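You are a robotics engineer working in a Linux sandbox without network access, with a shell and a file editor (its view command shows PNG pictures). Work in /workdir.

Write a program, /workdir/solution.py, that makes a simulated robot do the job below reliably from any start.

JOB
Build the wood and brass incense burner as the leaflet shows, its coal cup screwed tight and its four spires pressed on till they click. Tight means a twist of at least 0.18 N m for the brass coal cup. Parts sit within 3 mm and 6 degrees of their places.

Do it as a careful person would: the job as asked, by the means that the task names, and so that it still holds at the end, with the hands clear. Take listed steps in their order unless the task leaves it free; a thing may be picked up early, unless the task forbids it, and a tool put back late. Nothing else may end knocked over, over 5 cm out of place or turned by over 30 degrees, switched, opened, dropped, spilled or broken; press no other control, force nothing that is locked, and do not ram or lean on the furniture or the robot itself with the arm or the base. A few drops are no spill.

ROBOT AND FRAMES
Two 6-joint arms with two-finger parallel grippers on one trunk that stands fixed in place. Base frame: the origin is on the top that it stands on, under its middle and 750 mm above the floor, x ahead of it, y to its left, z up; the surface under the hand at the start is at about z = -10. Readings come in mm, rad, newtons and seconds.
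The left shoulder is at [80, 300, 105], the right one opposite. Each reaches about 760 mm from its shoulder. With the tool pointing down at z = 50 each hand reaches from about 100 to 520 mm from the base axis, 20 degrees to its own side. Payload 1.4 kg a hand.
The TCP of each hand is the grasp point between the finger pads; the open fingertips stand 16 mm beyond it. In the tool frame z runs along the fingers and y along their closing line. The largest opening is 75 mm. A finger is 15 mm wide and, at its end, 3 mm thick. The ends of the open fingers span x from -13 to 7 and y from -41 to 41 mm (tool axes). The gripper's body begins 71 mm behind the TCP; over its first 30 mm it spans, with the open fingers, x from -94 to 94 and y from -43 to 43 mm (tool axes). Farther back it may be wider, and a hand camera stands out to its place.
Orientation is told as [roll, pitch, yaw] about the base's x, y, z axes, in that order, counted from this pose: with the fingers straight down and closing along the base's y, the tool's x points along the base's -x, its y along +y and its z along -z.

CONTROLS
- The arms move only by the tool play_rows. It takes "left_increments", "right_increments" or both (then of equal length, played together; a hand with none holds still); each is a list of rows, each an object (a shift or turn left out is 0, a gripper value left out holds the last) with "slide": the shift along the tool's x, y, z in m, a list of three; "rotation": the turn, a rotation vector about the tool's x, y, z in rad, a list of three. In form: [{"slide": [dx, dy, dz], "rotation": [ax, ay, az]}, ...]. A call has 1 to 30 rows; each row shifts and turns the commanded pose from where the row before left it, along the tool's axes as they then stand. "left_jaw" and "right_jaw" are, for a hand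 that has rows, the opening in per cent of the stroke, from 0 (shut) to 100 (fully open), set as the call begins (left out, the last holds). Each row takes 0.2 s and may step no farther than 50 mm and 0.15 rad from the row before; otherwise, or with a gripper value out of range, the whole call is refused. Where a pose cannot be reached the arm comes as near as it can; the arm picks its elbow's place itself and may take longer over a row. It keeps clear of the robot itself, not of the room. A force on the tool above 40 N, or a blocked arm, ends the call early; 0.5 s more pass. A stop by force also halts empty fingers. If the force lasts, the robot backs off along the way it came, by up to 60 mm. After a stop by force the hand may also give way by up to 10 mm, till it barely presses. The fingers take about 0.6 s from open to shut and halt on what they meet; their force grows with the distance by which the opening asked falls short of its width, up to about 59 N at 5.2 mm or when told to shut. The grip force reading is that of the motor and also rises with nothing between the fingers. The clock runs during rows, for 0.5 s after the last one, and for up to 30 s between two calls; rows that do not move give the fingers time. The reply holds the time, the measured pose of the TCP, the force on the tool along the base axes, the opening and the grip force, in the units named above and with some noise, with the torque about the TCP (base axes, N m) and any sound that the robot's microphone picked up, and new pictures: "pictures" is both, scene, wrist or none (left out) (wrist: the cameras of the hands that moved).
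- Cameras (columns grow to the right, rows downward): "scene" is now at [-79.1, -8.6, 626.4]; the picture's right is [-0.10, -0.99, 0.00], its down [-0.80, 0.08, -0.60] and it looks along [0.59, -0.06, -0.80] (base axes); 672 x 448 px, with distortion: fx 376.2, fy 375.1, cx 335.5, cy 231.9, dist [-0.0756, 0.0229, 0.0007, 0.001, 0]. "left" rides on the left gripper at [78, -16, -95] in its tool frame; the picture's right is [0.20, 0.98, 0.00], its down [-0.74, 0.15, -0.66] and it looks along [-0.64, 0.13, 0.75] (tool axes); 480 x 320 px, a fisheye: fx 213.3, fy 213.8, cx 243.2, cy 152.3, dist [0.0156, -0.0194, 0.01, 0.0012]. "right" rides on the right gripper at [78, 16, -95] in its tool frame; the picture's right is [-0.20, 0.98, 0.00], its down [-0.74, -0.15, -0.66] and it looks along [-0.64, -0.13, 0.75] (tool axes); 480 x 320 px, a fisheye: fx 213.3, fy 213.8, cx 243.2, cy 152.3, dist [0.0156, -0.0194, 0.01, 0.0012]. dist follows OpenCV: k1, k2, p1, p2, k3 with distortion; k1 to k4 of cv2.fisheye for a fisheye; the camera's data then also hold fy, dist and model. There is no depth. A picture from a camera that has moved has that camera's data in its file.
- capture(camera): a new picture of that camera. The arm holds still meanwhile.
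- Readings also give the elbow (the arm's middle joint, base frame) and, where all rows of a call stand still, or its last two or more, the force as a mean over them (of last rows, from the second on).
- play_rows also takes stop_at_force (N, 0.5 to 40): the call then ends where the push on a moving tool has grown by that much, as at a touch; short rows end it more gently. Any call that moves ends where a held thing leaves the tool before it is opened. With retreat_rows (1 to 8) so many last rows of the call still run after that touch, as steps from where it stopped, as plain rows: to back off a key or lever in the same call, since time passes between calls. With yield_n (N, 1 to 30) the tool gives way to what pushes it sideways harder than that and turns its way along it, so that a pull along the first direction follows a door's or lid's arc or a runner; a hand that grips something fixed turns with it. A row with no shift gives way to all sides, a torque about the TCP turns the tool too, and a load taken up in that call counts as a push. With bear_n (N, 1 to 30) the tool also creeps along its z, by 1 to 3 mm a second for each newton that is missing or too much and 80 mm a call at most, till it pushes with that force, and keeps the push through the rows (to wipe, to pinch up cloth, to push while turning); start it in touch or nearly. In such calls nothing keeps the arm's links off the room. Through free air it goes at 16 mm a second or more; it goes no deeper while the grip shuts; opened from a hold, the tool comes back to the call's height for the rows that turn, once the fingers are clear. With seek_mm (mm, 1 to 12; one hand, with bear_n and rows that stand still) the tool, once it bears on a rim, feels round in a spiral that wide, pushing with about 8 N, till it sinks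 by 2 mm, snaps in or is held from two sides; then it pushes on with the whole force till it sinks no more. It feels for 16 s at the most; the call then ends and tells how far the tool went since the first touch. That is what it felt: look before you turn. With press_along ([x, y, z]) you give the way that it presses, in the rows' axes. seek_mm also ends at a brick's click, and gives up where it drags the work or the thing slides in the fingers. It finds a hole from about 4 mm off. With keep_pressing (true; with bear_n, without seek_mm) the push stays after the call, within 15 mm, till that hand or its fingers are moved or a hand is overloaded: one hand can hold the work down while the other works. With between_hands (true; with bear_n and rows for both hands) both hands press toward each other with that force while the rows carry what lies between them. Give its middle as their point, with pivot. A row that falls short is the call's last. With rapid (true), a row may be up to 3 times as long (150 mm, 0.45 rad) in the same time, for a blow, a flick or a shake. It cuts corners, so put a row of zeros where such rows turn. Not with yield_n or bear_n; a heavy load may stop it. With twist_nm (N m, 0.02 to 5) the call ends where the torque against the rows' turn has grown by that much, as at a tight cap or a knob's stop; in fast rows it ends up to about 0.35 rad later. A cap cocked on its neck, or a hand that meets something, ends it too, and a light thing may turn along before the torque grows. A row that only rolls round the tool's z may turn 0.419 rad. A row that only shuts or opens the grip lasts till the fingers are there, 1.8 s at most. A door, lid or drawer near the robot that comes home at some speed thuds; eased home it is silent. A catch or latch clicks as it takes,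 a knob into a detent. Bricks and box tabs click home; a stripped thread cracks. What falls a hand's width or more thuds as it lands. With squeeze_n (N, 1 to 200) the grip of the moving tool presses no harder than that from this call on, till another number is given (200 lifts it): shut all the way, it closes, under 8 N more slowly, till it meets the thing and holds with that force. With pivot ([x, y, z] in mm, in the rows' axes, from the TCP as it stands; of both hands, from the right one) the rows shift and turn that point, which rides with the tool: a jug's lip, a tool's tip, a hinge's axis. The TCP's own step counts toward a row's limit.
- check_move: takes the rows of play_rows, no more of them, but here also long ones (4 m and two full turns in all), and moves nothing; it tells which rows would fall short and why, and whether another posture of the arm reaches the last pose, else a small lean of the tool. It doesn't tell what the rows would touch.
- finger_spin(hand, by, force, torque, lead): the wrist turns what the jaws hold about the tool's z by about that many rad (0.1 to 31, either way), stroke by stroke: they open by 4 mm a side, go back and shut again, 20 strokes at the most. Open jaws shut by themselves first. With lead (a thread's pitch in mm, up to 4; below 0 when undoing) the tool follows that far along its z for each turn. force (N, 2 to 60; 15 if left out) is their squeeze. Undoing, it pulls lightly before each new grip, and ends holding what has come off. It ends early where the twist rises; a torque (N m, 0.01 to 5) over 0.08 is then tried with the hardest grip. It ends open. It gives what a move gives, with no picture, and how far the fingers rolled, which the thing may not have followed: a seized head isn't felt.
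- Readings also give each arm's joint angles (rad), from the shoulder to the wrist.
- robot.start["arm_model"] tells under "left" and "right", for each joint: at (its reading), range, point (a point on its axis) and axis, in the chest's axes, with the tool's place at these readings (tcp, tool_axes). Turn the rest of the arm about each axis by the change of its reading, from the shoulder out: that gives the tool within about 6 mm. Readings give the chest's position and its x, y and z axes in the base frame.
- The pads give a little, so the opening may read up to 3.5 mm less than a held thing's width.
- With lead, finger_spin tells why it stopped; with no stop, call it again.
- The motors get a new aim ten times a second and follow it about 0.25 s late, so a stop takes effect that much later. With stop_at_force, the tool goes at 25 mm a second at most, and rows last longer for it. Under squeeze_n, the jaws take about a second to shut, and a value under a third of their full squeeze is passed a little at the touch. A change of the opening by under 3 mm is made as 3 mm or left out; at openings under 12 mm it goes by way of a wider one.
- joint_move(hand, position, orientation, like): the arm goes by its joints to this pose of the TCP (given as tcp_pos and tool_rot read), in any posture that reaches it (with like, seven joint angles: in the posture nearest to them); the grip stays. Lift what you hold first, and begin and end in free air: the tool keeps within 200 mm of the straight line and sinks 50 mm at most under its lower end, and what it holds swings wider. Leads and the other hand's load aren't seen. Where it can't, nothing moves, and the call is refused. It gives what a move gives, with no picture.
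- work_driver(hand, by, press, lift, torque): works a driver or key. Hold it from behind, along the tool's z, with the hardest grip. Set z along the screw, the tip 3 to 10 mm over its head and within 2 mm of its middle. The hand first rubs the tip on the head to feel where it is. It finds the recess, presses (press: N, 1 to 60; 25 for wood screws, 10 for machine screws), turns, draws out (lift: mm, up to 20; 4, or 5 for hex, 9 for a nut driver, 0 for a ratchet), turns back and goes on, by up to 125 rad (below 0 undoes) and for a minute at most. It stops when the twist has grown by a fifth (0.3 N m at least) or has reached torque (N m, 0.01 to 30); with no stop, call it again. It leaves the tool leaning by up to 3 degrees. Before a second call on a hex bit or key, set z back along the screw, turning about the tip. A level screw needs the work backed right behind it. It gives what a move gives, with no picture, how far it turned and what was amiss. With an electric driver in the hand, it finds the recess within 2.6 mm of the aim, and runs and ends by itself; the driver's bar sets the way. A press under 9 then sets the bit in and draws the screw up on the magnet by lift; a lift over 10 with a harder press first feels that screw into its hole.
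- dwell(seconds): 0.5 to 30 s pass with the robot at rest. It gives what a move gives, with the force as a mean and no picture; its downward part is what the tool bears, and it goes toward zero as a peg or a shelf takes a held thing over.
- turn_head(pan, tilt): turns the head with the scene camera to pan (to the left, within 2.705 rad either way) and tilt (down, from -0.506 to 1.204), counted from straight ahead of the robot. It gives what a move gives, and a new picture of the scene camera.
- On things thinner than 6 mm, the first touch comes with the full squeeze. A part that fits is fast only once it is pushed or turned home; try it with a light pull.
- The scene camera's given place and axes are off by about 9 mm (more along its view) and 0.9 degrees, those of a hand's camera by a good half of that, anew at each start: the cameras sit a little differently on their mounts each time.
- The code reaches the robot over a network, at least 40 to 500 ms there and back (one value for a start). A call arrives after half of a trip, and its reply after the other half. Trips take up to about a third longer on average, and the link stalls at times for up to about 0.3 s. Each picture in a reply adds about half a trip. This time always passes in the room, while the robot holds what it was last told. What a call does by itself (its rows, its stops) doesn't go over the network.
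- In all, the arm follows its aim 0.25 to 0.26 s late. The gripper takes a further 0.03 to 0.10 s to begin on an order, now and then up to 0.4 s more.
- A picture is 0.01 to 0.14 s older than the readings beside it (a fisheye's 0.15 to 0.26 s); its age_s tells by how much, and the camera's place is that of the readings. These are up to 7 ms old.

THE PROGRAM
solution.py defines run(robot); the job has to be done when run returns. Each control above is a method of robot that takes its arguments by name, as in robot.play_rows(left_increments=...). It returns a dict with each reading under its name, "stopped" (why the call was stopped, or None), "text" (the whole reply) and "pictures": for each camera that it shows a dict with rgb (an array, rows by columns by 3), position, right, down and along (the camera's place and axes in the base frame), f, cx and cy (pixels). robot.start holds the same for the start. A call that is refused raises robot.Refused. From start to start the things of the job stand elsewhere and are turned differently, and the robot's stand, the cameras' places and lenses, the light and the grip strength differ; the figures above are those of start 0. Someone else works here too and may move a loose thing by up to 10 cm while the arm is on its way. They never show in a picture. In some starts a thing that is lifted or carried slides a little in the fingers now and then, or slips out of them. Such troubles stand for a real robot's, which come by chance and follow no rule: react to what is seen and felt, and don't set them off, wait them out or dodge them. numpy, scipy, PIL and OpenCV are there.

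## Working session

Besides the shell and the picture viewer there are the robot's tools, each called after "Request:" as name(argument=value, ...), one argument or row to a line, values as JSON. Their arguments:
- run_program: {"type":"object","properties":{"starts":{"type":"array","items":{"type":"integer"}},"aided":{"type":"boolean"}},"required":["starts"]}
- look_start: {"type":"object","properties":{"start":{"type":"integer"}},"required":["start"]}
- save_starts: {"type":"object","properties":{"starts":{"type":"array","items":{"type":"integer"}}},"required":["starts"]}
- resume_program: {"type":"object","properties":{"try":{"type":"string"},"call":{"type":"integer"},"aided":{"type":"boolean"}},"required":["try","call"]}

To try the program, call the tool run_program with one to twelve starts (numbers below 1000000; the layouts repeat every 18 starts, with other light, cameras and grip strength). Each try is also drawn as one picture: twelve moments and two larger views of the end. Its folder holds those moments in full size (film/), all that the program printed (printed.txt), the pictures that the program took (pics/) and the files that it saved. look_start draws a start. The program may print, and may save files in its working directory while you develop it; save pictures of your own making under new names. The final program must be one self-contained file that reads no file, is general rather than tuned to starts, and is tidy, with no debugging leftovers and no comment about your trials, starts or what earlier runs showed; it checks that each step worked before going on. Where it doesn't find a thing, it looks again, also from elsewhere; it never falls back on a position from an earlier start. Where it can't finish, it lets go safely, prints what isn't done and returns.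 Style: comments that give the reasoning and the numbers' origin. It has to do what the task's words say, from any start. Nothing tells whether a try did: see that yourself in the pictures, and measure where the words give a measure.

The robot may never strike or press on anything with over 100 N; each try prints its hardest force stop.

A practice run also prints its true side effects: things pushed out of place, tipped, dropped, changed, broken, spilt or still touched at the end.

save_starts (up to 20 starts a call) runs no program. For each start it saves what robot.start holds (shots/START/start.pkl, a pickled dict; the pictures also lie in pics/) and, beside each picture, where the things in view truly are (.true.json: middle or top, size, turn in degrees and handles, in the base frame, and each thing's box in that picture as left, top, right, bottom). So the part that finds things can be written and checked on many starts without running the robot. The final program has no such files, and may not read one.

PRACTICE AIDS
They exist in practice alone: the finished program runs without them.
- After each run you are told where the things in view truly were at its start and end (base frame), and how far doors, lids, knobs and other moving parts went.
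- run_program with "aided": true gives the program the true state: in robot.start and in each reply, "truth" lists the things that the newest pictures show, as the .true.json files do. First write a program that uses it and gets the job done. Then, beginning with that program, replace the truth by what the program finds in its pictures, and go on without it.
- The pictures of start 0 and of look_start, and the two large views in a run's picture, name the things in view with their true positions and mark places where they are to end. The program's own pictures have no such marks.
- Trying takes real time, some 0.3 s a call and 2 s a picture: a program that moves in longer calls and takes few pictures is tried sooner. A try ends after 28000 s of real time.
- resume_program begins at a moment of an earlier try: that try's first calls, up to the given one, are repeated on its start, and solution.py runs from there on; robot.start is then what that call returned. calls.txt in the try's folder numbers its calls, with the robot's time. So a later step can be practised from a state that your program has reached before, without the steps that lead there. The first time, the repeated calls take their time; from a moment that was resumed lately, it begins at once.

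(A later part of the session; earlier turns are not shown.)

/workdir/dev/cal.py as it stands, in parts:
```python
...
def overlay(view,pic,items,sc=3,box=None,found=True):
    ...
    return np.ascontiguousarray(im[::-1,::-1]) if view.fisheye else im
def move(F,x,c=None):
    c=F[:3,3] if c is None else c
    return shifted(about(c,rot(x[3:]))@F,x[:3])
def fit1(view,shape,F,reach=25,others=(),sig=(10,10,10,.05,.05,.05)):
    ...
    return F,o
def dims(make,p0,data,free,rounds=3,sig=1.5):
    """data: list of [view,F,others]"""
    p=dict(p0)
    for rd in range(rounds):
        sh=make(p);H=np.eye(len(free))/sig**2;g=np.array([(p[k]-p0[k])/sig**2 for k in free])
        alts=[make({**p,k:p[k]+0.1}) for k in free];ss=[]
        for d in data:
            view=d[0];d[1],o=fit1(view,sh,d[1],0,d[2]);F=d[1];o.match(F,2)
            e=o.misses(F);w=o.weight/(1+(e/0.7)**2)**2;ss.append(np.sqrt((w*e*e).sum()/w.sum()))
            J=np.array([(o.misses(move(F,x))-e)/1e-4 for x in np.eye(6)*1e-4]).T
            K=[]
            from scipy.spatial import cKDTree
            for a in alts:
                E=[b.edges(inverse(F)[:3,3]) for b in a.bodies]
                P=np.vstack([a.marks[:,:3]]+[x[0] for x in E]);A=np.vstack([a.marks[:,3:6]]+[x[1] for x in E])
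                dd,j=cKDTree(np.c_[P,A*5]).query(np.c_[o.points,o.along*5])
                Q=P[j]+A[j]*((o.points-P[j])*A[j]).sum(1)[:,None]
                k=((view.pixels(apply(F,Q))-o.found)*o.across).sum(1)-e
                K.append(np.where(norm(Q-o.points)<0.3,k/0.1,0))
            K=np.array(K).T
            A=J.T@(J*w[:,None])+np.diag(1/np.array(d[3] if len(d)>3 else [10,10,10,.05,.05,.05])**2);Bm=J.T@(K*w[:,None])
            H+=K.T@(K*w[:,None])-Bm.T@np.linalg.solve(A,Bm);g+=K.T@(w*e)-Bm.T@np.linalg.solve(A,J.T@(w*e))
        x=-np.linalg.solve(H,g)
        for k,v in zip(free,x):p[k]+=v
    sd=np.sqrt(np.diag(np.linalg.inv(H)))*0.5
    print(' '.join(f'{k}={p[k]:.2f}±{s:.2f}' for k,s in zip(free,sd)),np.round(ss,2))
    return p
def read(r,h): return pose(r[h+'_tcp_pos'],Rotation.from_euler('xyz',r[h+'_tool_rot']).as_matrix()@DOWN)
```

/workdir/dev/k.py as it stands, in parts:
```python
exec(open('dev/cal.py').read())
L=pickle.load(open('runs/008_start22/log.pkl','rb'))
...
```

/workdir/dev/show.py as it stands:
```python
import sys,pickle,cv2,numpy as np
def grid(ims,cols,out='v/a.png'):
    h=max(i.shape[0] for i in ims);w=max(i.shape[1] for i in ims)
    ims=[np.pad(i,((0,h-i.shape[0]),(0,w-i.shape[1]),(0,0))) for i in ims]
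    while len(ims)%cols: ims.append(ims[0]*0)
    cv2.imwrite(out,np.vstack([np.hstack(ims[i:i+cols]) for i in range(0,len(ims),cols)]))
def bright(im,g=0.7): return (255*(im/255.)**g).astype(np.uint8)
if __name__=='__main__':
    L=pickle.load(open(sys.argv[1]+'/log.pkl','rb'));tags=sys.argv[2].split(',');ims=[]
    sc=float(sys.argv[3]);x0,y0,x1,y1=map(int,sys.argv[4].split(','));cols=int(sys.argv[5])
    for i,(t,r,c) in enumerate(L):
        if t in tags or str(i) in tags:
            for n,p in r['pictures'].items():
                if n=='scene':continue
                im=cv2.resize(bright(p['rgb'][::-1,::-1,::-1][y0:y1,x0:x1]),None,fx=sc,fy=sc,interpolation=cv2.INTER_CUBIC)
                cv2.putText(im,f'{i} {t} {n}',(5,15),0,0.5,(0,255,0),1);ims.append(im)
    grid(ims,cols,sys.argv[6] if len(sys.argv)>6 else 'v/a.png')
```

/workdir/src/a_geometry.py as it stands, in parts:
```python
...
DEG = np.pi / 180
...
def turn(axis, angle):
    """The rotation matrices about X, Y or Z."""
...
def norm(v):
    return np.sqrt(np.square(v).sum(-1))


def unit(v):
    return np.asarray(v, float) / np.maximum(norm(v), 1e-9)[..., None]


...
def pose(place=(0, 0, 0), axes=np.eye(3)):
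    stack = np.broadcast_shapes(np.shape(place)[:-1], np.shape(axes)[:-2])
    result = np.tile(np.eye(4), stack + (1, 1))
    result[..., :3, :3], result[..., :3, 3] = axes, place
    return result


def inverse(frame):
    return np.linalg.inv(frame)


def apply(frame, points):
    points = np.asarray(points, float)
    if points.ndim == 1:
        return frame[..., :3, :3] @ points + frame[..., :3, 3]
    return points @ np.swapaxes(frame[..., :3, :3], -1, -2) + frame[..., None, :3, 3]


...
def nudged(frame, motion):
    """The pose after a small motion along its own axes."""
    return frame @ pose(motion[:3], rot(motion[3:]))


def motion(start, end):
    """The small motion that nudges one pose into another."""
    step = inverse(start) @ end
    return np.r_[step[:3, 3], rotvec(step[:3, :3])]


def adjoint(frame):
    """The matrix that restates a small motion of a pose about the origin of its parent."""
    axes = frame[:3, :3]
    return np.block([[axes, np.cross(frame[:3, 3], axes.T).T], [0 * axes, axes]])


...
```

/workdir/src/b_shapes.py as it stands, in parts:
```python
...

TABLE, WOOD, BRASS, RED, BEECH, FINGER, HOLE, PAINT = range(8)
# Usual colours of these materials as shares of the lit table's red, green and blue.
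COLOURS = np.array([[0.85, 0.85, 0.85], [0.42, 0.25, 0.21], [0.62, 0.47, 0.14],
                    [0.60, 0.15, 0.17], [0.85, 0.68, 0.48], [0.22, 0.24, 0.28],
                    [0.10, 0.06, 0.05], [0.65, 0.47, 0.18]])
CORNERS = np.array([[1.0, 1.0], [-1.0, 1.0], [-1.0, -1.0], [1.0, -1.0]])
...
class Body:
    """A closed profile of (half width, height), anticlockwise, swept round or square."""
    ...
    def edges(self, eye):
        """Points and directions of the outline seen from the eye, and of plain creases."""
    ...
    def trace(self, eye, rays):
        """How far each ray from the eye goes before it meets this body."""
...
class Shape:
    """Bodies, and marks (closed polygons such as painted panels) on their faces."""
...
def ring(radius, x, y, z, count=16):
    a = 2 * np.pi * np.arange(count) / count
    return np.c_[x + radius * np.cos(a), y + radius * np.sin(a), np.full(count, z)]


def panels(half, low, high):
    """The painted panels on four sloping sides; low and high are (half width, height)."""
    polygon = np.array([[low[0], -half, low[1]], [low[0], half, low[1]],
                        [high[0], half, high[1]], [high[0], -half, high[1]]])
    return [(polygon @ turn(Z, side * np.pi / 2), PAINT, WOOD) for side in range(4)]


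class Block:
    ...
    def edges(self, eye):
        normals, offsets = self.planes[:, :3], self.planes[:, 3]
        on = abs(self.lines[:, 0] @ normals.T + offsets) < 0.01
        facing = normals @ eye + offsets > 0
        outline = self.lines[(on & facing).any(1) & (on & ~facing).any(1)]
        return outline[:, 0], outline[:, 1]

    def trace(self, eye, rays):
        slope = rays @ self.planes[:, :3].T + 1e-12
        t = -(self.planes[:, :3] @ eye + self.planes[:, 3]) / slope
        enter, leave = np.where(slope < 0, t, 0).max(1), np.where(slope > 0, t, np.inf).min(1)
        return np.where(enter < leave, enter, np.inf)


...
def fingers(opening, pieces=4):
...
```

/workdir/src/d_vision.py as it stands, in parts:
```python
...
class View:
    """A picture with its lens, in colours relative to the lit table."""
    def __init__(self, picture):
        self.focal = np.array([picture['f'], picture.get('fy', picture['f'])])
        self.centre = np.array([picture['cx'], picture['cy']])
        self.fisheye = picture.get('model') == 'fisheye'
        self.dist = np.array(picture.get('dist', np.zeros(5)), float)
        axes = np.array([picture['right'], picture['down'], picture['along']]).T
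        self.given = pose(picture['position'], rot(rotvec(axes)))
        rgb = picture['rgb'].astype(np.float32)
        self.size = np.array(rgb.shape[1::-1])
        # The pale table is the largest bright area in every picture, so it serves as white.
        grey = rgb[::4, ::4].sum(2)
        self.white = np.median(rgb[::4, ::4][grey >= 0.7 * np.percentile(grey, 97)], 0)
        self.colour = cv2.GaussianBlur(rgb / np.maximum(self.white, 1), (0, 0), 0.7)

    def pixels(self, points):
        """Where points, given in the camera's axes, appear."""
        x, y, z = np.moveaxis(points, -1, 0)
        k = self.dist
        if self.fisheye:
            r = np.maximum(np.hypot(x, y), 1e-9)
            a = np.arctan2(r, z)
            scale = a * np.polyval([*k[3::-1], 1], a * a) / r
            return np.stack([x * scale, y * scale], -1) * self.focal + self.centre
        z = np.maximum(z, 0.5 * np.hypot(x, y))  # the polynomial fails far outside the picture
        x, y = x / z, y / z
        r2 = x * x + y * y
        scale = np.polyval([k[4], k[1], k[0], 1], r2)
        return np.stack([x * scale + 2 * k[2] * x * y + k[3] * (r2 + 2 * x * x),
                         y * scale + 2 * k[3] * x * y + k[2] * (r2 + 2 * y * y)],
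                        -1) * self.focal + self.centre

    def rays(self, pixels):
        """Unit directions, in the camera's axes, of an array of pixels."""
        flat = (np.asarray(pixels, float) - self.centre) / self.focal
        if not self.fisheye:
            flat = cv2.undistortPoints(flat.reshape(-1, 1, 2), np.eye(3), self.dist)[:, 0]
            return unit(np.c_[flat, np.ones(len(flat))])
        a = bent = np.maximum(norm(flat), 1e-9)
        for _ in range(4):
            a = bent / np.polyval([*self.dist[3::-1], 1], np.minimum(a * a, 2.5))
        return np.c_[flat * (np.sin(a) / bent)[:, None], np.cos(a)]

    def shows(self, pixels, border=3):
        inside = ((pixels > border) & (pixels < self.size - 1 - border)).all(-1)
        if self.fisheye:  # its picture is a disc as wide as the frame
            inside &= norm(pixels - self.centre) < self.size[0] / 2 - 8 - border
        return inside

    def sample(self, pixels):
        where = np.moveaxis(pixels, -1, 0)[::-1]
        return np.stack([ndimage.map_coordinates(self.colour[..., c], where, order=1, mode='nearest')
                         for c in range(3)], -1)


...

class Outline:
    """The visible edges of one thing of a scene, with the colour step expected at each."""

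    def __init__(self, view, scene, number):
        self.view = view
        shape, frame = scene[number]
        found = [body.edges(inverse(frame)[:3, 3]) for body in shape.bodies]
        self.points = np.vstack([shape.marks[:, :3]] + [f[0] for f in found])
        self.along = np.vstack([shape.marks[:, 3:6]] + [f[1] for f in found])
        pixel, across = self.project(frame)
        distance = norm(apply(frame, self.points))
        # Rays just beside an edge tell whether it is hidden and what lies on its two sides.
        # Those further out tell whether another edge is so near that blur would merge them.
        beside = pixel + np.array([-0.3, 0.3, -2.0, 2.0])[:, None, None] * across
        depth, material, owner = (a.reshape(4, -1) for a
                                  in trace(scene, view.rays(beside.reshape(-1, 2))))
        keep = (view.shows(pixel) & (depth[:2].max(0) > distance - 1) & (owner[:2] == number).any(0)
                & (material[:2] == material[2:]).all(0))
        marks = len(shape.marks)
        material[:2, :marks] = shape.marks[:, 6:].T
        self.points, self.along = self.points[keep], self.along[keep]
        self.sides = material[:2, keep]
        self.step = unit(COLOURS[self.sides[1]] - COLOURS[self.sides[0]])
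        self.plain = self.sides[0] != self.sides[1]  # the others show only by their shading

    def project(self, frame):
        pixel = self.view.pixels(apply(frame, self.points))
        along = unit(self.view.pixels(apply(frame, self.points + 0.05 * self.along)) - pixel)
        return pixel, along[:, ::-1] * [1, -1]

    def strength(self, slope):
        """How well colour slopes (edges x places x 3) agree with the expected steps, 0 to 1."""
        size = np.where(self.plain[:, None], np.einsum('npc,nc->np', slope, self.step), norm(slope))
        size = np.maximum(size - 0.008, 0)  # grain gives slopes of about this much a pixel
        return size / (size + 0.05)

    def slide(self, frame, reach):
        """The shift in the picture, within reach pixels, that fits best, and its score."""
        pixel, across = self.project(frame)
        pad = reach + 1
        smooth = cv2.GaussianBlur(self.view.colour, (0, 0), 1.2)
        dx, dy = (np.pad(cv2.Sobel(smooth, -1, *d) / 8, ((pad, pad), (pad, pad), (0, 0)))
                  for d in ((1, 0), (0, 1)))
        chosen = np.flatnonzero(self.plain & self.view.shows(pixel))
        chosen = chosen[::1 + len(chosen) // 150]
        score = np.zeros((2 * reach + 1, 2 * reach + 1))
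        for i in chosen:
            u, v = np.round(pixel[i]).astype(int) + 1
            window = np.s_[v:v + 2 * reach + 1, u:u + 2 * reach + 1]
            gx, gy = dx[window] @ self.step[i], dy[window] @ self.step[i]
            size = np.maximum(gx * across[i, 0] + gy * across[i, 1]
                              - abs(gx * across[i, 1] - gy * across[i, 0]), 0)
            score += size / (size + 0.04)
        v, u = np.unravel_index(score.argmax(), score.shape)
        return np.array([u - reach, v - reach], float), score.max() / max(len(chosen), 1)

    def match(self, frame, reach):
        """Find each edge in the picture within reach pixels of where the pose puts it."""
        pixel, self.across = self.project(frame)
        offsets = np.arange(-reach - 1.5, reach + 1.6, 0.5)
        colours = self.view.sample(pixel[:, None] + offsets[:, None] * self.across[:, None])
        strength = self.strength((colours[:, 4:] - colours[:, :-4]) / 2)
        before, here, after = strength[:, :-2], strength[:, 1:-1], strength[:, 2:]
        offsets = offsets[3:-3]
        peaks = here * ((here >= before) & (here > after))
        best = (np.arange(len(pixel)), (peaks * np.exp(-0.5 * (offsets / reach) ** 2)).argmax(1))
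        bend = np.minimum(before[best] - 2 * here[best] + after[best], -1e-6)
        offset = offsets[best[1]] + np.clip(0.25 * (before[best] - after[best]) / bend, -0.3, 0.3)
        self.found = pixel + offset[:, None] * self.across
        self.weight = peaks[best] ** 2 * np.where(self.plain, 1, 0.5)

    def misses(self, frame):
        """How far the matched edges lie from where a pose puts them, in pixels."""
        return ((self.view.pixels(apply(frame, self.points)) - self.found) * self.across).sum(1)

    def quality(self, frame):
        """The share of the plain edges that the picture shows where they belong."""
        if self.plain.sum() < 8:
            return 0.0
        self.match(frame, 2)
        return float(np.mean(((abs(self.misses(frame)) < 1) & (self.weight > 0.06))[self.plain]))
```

View /workdir/v/a.png

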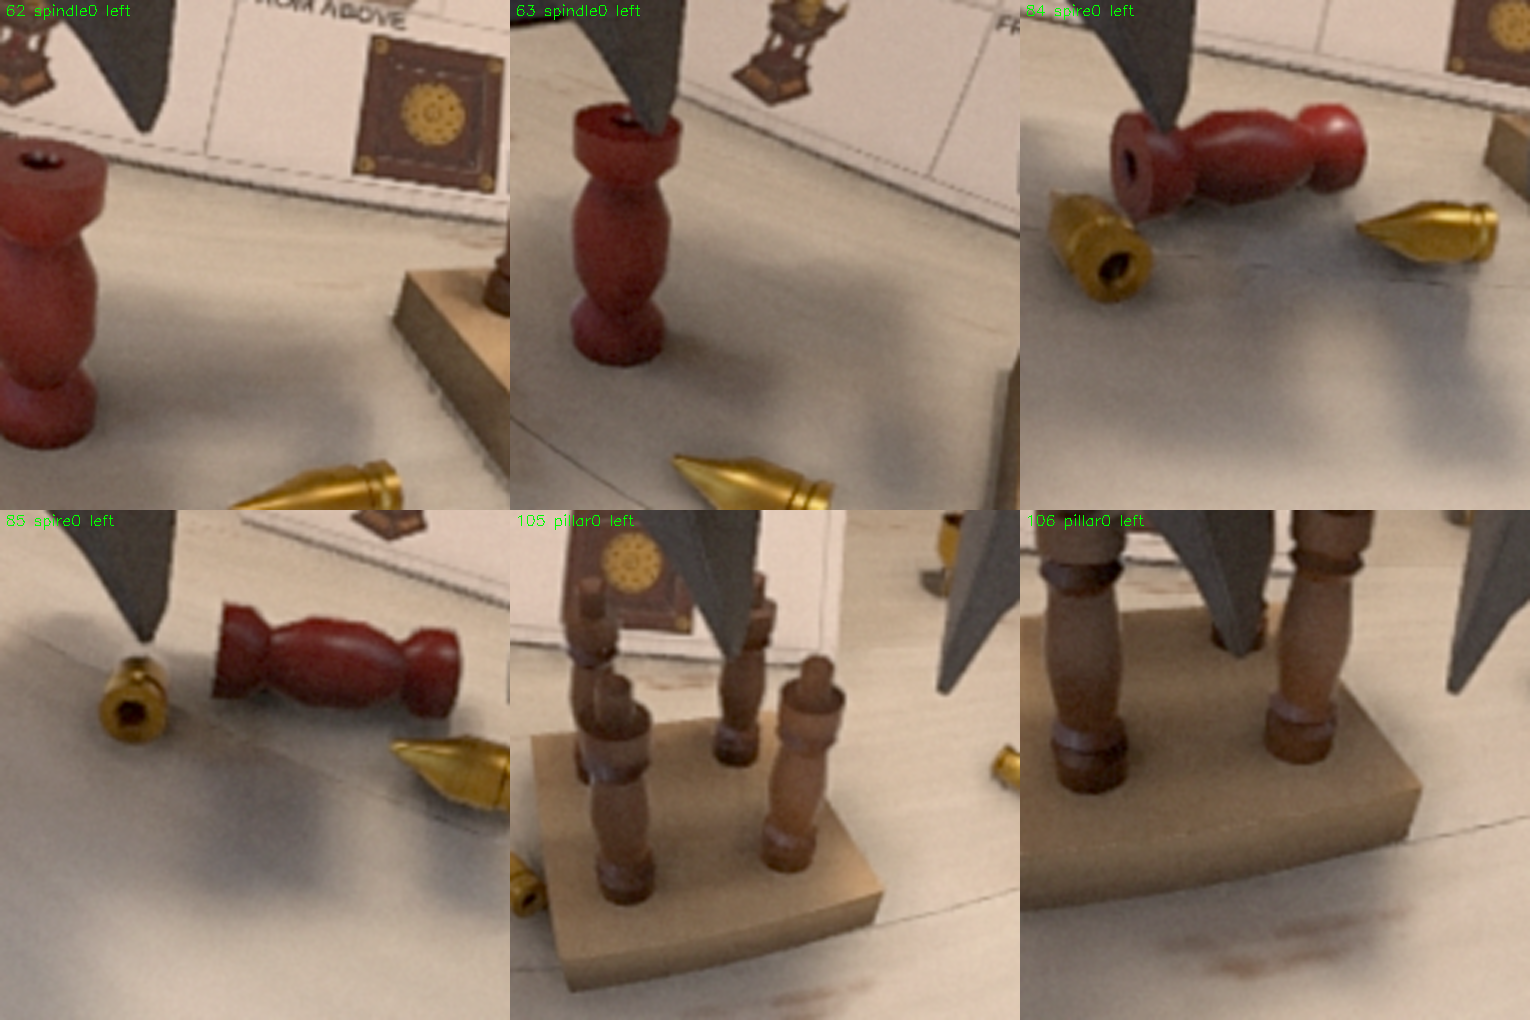

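View /workdir/v/b.png

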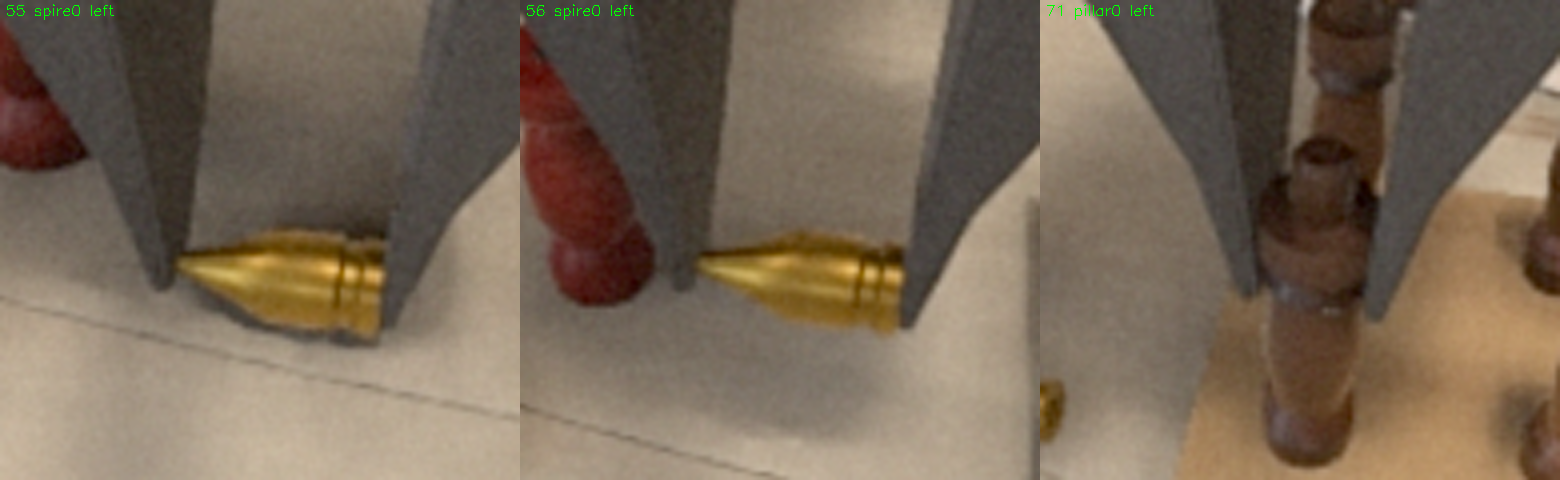

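```bash
cd /workdir && python3 - <<'E'
s=open('src/d_vision.py').read()
a=s.index("        # The pale table is the largest bright area");b=s.index("    def pixels(self, points):")
s=s[:a]+'''        # The pale table is the largest bright area below the horizon, so it serves as white.
        grid = np.mgrid[:self.size[0]:6, :self.size[1]:6].reshape(2, -1).T
        fall = self.rays(grid) @ self.given[2, :3]
        low = rgb[tuple(grid[fall <= max(-0.2, np.percentile(fall, 20))].T[::-1])]
        self.white = np.median(low[low.sum(1) >= 0.7 * np.percentile(low.sum(1), 95)], 0)
        self.colour = cv2.GaussianBlur(rgb / np.maximum(self.white, 1), (0, 0), 0.7)

'''+s[b:]
a=s.index("class Outline:")
s=s[:a]+'''class Outline:
    """The visible edges of the first thing of a scene, with the colour step expected at each."""

    def __init__(self, view, scene):
        self.view = view
        shape, frame = scene[0]
        found = [body.edges(inverse(frame)[:3, 3]) for body in shape.bodies]
        self.points = np.vstack([shape.marks[:, :3]] + [f[0] for f in found])
        self.along = np.vstack([shape.marks[:, 3:6]] + [f[1] for f in found])
        pixel, across = self.project(frame)
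        # Blur makes edge points less than two pixels apart say the same.
        cells = np.c_[pixel // 2, np.round(across), norm(apply(frame, self.points)) // 8]
        chosen = np.unique(cells, axis=0, return_index=True)[1]
        chosen = chosen[view.shows(pixel[chosen])]
        # Rays just beside an edge tell whether it is hidden and what lies on its two sides.
        # Those further out tell whether another edge is so near that blur would merge them.
        beside = pixel[chosen] + np.array([-0.3, 0.3, -2.0, 2.0])[:, None, None] * across[chosen]
        depth, material, owner = (a.reshape(4, len(chosen)) for a
                                  in trace(scene, view.rays(beside.reshape(-1, 2))))
        keep = ((depth[:2].max(0) > norm(apply(frame, self.points[chosen])) - 1)
                & (owner[:2] == 0).any(0) & (material[:2] == material[2:]).all(0))
        marked = chosen < len(shape.marks)
        material[:2, marked] = shape.marks[chosen[marked], 6:].T
        self.points, self.along = self.points[chosen[keep]], self.along[chosen[keep]]
        sides, own = material[:2, keep], owner[:2, keep] == 0
        self.outward = 1.0 * own[0] - own[1]
        self.plain = sides[0] != sides[1]  # the others show only by their shading
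        # Behind an edge with nothing known there lies the pale table or the dark room.
        self.open = 1.0 * (sides[1] == TABLE) - (sides[0] == TABLE)
        self.steps = [unit(COLOURS[s[1]] - COLOURS[s[0]])
                      for s in (sides, np.where(sides == TABLE, ROOM, sides))]

    def project(self, frame):
        pixel = self.view.pixels(apply(frame, self.points))
        along = unit(self.view.pixels(apply(frame, self.points + 0.05 * self.along)) - pixel)
        return pixel, along[:, ::-1] * [1, -1]

    def flow(self, frame):
        """How the edge points' pixels change with a small motion of the thing: n x 2 x 6."""
        pixels = [self.view.pixels(apply(nudged(frame, step), self.points))
                  for step in 1e-4 * np.eye(7, 6)]
        return np.stack(pixels[:6] - pixels[6], -1) / 1e-4

    def slide(self, frame, spread):
        """The shift in the picture that fits best, given its covariance."""
        pixel, across = self.project(frame)
        reach = int(min(3.5 * np.sqrt(spread.diagonal().max()), 60)) + 1
        smooth = np.pad(cv2.GaussianBlur(self.view.colour, (0, 0), 1.2),
                        [(reach + 4, reach + 4)] * 2 + [(0, 0)], 'edge')
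        dx, dy = (cv2.Sobel(smooth, -1, *d) / 8 for d in ((1, 0), (0, 1)))
        dark = smooth[..., 1] < DARK
        chosen = np.flatnonzero(self.plain)
        shifts = np.mgrid[-reach:reach + 1, -reach:reach + 1].T
        score = np.zeros(shifts.shape[:2])
        for i in chosen[::1 + len(chosen) // 120]:
            here, behind = (np.s_[v:v + 2 * reach + 1, u:u + 2 * reach + 1] for u, v in
                            np.round([pixel[i], pixel[i] + 3 * self.open[i] * across[i]]).astype(int) + 4)
            step = np.where(dark[behind][..., None], self.steps[1][i], self.steps[0][i])
            gx, gy = (dx[here] * step).sum(2), (dy[here] * step).sum(2)
            size = np.maximum(gx * across[i, 0] + gy * across[i, 1]
                              - abs(gx * across[i, 1] - gy * across[i, 0]), 0)
            score += size / (size + 0.04)
        score *= 1 - ((shifts @ inverse(spread)) * shifts).sum(2) / 50
        return shifts.reshape(-1, 2)[score.argmax()]

    def match(self, frame, reach):
        """Find each edge in the picture within reach pixels of where the pose puts it."""
        pixel, self.across = self.project(frame)
        offsets = np.arange(-reach - 3, reach + 3.1, 0.5)
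        colours = self.view.sample(pixel[:, None] + offsets[:, None] * self.across[:, None])
        slope = (colours[:, 7:-3] - colours[:, 3:-7]) / 2
        dark = np.where(self.open[:, None] > 0, colours[:, 10:, 1], colours[:, :-10, 1]) < DARK
        step = np.where(dark[..., None], self.steps[1][:, None], self.steps[0][:, None])
        size = np.where(self.plain[:, None], (slope * step).sum(2), norm(slope))
        size = np.maximum(size - 0.008, 0)  # grain gives slopes of about this much a pixel
        before, here, after = size[:, :-2], size[:, 1:-1], size[:, 2:]
        offsets = offsets[6:-6]
        peaks = here / (here + 0.05) * ((here >= before) & (here > after))
        best = (np.arange(len(pixel)), (peaks * np.exp(-0.5 * (offsets / reach) ** 2)).argmax(1))
        bend = np.minimum(before[best] - 2 * here[best] + after[best], -1e-6)
        offset = offsets[best[1]] + np.clip(0.25 * (before[best] - after[best]) / bend, -0.3, 0.3)
        self.found = pixel + offset[:, None] * self.across
        self.weight = peaks[best] ** 2 * np.where(self.plain, 1, 0.5)

    def misses(self, frame):
        """How far the matched edges lie from where a pose puts them, in pixels."""
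        return ((self.view.pixels(apply(frame, self.points)) - self.found) * self.across).sum(1)

    def quality(self, frame):
        """The share of the plain edges that the picture shows where they belong."""
        self.match(frame, 2)
        return float(np.mean(((abs(self.misses(frame)) < 1) & (self.weight > 0.06))[self.plain]))


class Fit:
    """The pose in which the first thing of a scene has its edges on those of the picture.

    The spread is the covariance of its pose, as a small motion: first before, then after."""

    def __init__(self, view, scene, spread):
        shape, start = scene[0]
        self.frame, self.spread, self.quality = start, spread, 0.0
        self.outline = Outline(view, scene)
        if not self.visible():
            return
        flow = self.outline.flow(start)
        doubt = np.sqrt(np.einsum('npi,ij,npj->n', flow, spread, flow).mean())  # in pixels
        if doubt > 1.5:
            mean = flow.mean(0)
            wander = mean @ spread @ mean.T + np.eye(2)
            shift = self.outline.slide(start, wander)
            self.frame = nudged(start, spread @ mean.T @ inverse(wander) @ shift)
        for reach in (6, 4, 3, 2, 2)[0 if doubt > 4 else 2:]:
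            self.outline = Outline(view, [(shape, self.frame)] + scene[1:])
            if not self.visible():
                return
            self.outline.match(self.frame, reach)
            self.settle(start, spread, reach / 4)
        self.quality = self.outline.quality(self.frame)

    def visible(self):
        return self.outline.plain.sum() >= 10

    def settle(self, start, spread, tolerance):
        """Least squares that let stray edges go. A seventh unknown is how much blur and
        glare swell the whole outline (0.2 px); an edge point counts as good to 0.45 px."""
        outline = self.outline
        slopes = np.c_[np.einsum('np,npi->ni', outline.across, outline.flow(self.frame)),
                       outline.outward]
        prior, swell = np.eye(7) / 0.2 ** 2, 0.0
        prior[:6, :6] = inverse(spread)
        for _ in range(4):
            misses = outline.misses(self.frame) + swell * outline.outward
            weighted = slopes.T * outline.weight / (1 + (misses / tolerance) ** 2) ** 2 / 0.45 ** 2
            after = inverse(weighted @ slopes + prior)
            step = -after @ (weighted @ misses + prior @ np.r_[motion(start, self.frame), swell])
            self.frame, swell = nudged(self.frame, step[:6]), swell + step[6]
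        self.spread = after[:6, :6]


'''
s=s.replace("        if not self.fisheye:\n            flat = cv2","        if not self.fisheye and len(flat):\n            flat = cv2")
open('src/d_vision.py','w').write(s)
s=open('src/b_shapes.py').read()
s=s.replace("FINGER, HOLE, PAINT = range(8)","FINGER, HOLE, PAINT, ROOM = range(9)").replace("[0.65, 0.47, 0.18]])","[0.65, 0.47, 0.18], [0.12, 0.12, 0.12]])\nDARK = 0.25  # even in the hand's shadow the table is brighter than this")
open('src/b_shapes.py','w').write(s)
s=open('dev/cal.py').read()
a=s.index('def move');b=s.index('def dims')
s=s[:a]+'''def fit1(view,shape,F,others=(),s=2,r=.02):
    return Fit(view,[(shape,F),*others],np.diag(np.r_[[s]*3,[r]*3]**2))
def mount(r,h):
    v=View(r['pictures'][h]);F=inverse(v.given)@read(r,h);A=adjoint(inverse(F))
    f=Fit(v,[(fingers(r[h+'_grip_width'],3),F)],A@np.diag(np.array([3.5,3.5,7,.007,.007,.007])**2)@A.T)
    return f
'''+s[b:]
s=s.replace("view=d[0];d[1],o=fit1(view,sh,d[1],0,d[2]);F=d[1];o.match(F,2)","view=d[0];f=fit1(view,sh,d[1],d[2],1.);F=d[1]=f.frame;o=f.outline\n            if f.quality==0: continue")
s=s.replace("o.misses(move(F,x))","o.misses(nudged(F,x))").replace(",np.round(ss,2))",",np.median(ss).round(2))")
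open('dev/cal.py','w').write(s)
E
cat > dev/cal_parts.py <<'E'
exec(open('dev/cal.py').read())
def mir(P,H): return P+[(r,H-z) for r,z in P[::-1]]
def pts(p,n,k=''): return [(p[f'{k}r{i}'],p[f'{k}z{i}']) for i in range(n)]
def prof(P,k=''): return {f'{k}{a}{i}':v for i,q in enumerate(P) for a,v in zip('rz',q)}
def head(p):
    g=type('p',(),p);side=lambda z:g.s0+(g.s1-g.s0)*(z-g.bz)/(g.tz-g.bz)+g.po
    return Shape([Body(WOOD,[(0,0),(g.b,0),(g.b,g.bz),(g.s0,g.bz+.01),(g.s1,g.tz),(g.i1,g.tz),(g.i0,g.fz),(0,g.fz)],True)]+
      [Body(BRASS,[(0,0),(g.pr,0),(g.pr,g.ph-1),(g.pr-.9,g.ph),(0,g.ph)],at=(*(c*g.pc),g.tz)) for c in CORNERS],
      [(ring(g.hr,0,0,g.fz),HOLE,WOOD)]+panels(g.pw,(side(g.p0),g.p0),(side(g.p1),g.p1)))
def pillar(p,at=(0,0,0)): return Body(WOOD,mir([(0,0),(p['t']-1.2,0),(p['t'],1.5),(p['t'],11),(p['c'],11),(p['c'],p['cz'])]+pts(p,2),86)[:8]+pts(p,2,'m')+mir([(0,0),(p['t']-1.2,0),(p['t'],1.5),(p['t'],11),(p['c'],11),(p['c'],p['cz2'])]+pts(p,2,'u'),86)[8:],at=at)
M={'cup':('brass coal cup',27,lambda p:Shape([Body(BRASS,[(0,0),(p['s'],0),(p['s'],p['sz'])]+pts(p,2)+[(p['t'],p['tz']),(p['i'],p['tz']),(24,38),(15,23),(0,23)])]),
   dict(s=14.5,sz=15,t=27.6,tz=54,i=25,**prof([(24,25),(27.3,38)])),['t']),
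 'dome':('pierced brass dome',25,lambda p:Shape([Body(BRASS,[(0,0),(p['l'],0),(p['l'],p['lz']),(p['b'],p['lz'])]+pts(p,4)+[(p['k'],p['kz']),(p['k'],p['kz1']),(0,p['tz'])])]),
   dict(l=24,lz=4,b=28,k=7,kz=35,kz1=46,tz=50,**prof([(27.5,8),(24,17),(17,25),(9,30)])),['b']),
 'spindle':('red middle spindle',32,lambda p:Shape([Body(RED,mir([(0,0),(p['c'],0),(p['c'],p['cz'])]+pts(p,3),p['H']))],[(ring(p['hr'],0,0,p['H']),HOLE,RED)]),
   dict(c=13,cz=8,H=64,hr=4.5,**prof([(8.5,14),(11.5,22),(12.7,30)])),['H']),
 'spire':('brass corner spire',16.5,lambda p:Shape([Body(BRASS,[(0,0),(p['b'],0),(p['b'],p['bz'])]+pts(p,4)+[(p['t'],p['H']),(0,p['H'])])],[(ring(p['hr'],0,0,0)[::-1],HOLE,BRASS)]),
   dict(b=7.3,bz=3,H=33,t=.7,hr=3.3,**prof([(6.2,5),(7,8),(7.3,16),(4.8,23)])),['H']),
 'head':('incense burner head',28,head,dict(b=45,bz=20,s0=46.5,s1=60,tz=48,i1=46,i0=35,fz=20,pr=2.5,ph=8,pc=53,hr=4,pw=35,p0=26,p1=42,po=.8),['s1']),
 'holder':('pillar holder',10,lambda p:Shape([Body(BEECH,[(0,0),(50,0),(50,p['hz']),(0,p['hz'])],True)]+[pillar(p,(*(c*p['o']),p['oz'])) for c in CORNERS]),
   dict(hz=20,o=26,oz=9,t=4.2,c=9,cz=19,cz2=19,**prof([(8,24),(6,27)]),**prof([(8,24),(6,27)],'u'),**prof([(8,38),(7.5,48)],'m')),[])}
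RUNS={'003_start14':999,'004_start4':50,'006_start8':100,'008_start22':65}
logs={k:pickle.load(open(f'runs/{k}/log.pkl','rb')) for k in RUNS}
def mounts(L):
    out={}
    for h in('left','right'):
        fs=[mount(r,h) for t,r,c in [x for x in L if h in x[1]['pictures'] and x[1][h+'_grip_width']>30 and read(x[1],h)[2,2]<-.85][:12:2]]
        out[h]=max(fs,key=lambda f:f.quality).frame
    return out
MT={k:mounts(L) for k,L in logs.items()}
for name in sys.argv[1:]:
    full,mid,make,p,fixed=M[name];data=[];pics=[];sh=make(p)
    for k,L in logs.items():
        for i,(t,r,c) in enumerate(L[:999 if name in('spire',) else RUNS[k]]):
            for h,pic in r['pictures'].items():
                if h=='scene':continue
                for th in r.get('truth',[]):
                    if th['name']!=full or (name in('head','holder') and th['tilt']>3):continue
                    F=MT[k][h]@inverse(read(r,h))@pose(th['centre'],turn(Z,th['yaw']*DEG)@turn(Y,th['tilt']*DEG))@pose([0,0,-mid])
                    if norm(F[:3,3])>(270 if name in('head','holder') else 215):continue
                    v=View(pic);oth=[(fingers(r[h+'_grip_width']),MT[k][h])]
                    f=fit1(v,sh,F,oth,6,.04)
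                    if f.quality>.45 and f.outline.plain.sum()>40: data.append([v,f.frame,oth]);pics.append(pic)
    print(name,len(data))
    p=dims(make,p,data,[k for k in p if k not in fixed],3)
    p=dims(make,p,data,[k for k in p if k not in fixed],3)
    fs=[fit1(d[0],make(p),d[1],d[2],1) for d in data];print(np.percentile([f.quality for f in fs],[10,50,90]))
    ii=np.argsort([norm(d[1][:3,3]) for d in data]);ii=ii[(np.array([0,.15,.35,.6])*len(ii)).astype(int)]
    grid([overlay(data[i][0],pics[i],[(fs[i].outline,fs[i].frame)],380) for i in ii],4,f'v/{name}.png')
E
(python3 dev/cal_parts.py cup dome spindle > v/o1.txt 2>&1 &  python3 dev/cal_parts.py spire head holder > v/o2.txt 2>&1; wait); cat v/o1.txt v/o2.txt; python3 - <<'E'
import sys;sys.path.insert(0,'dev')
from show import *
grid([cv2.imread(f'v/{n}.png') for n in 'cup dome spindle spire head holder'.split()],1)
E
```

```text
cup 18
s=14.89±0.09 sz=15.16±0.27 tz=54.10±0.16 i=25.33±0.10 r0=23.83±0.12 z0=25.09±0.23 r1=27.38±0.08 z1=37.74±0.38 0.3
s=15.27±0.09 sz=15.62±0.28 tz=54.28±0.16 i=25.93±0.09 r0=23.80±0.13 z0=25.40±0.25 r1=27.46±0.07 z1=37.58±0.37 0.3
[0.47 0.61 0.78]
dome 26
l=24.33±0.19 lz=3.90±0.19 k=6.98±0.04 kz=34.56±0.36 kz1=45.60±0.12 tz=50.38±0.16 r0=27.41±0.10 z0=8.60±0.26 r1=23.22±0.15 z1=17.64±0.22 r2=17.28±0.25 z2=24.12±0.22 r3=8.70±0.30 z3=30.02±0.28 0.31
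l=24.68±0.16 lz=3.87±0.18 k=6.97±0.04 kz=34.35±0.36 kz1=45.40±0.11 tz=50.38±0.13 r0=27.24±0.10 z0=9.16±0.22 r1=22.63±0.16 z1=18.20±0.22 r2=17.50±0.29 z2=23.53±0.26 r3=8.22±0.24 z3=30.11±0.26 0.29
[0.6  0.75 0.83]
spindle 8
c=12.66±0.07 cz=7.75±0.17 hr=4.28±0.11 r0=7.94±0.13 z0=14.09±0.21 r1=11.34±0.11 z1=22.91±0.27 r2=12.21±0.08 z2=29.32±0.43 0.25
c=12.61±0.07 cz=7.67±0.17 hr=4.19±0.10 r0=7.87±0.12 z0=14.06±0.17 r1=11.43±0.11 z1=23.39±0.32 r2=12.15±0.08 z2=28.89±0.57 0.24
[0.74 0.85 0.95]
spire 46
b=7.35±0.04 bz=2.79±0.23 t=1.09±0.07 hr=3.41±0.07 r0=6.38±0.09 z0=4.98±0.23 r1=7.31±0.06 z1=7.56±0.31 r2=7.26±0.06 z2=16.54±0.19 r3=4.60±0.14 z3=23.19±0.33 0.26
b=7.37±0.04 bz=2.59±0.28 t=1.20±0.06 hr=3.46±0.07 r0=6.59±0.10 z0=4.99±0.28 r1=7.42±0.05 z1=7.45±0.31 r2=7.25±0.06 z2=16.78±0.19 r3=4.57±0.15 z3=23.19±0.35 0.26
[0.62 0.82 0.93]
head 17
b=46.16±0.06 bz=21.16±0.23 s0=46.20±0.22 tz=47.84±0.13 i1=45.34±0.03 i0=36.10±0.04 fz=21.92±0.14 pr=2.14±0.05 ph=8.55±0.09 pc=53.00±0.04 hr=3.73±0.05 pw=35.19±0.53 p0=25.25±0.47 p1=42.11±0.37 po=0.66±0.20 0.2
b=46.17±0.06 bz=21.48±0.23 s0=45.98±0.20 tz=47.84±0.13 i1=45.34±0.03 i0=36.10±0.04 fz=21.97±0.14 pr=2.03±0.04 ph=8.70±0.09 pc=53.04±0.04 hr=3.74±0.05 pw=35.47±0.48 p0=24.78±0.48 p1=42.23±0.37 po=0.74±0.18 0.19
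[0.59 0.73 0.84]
holder 11
hz=19.90±0.12 o=25.97±0.02 oz=9.22±0.13 t=4.30±0.03 c=8.70±0.02 cz=18.96±0.37 cz2=18.08±0.46 r0=8.19±0.10 z0=24.01±0.28 r1=6.33±0.07 z1=26.98±0.23 ur0=8.15±0.07 uz0=24.34±0.20 ur1=6.36±0.06 uz1=26.98±0.21 mr0=8.06±0.05 mz0=39.15±0.42 mr1=7.98±0.06 mz1=46.85±0.47 0.24
hz=19.91±0.12 o=25.98±0.02 oz=9.23±0.13 t=4.30±0.03 c=8.69±0.02 cz=18.95±0.55 cz2=17.58±0.42 r0=8.22±0.10 z0=23.96±0.30 r1=6.36±0.06 z1=27.21±0.23 ur0=8.14±0.06 uz0=24.40±0.21 ur1=6.38±0.06 uz1=27.15±0.19 mr0=8.14±0.06 mz0=39.93±0.51 mr1=8.10±0.06 mz1=45.94±0.53 0.22
[0.82 0.88 0.96]
```

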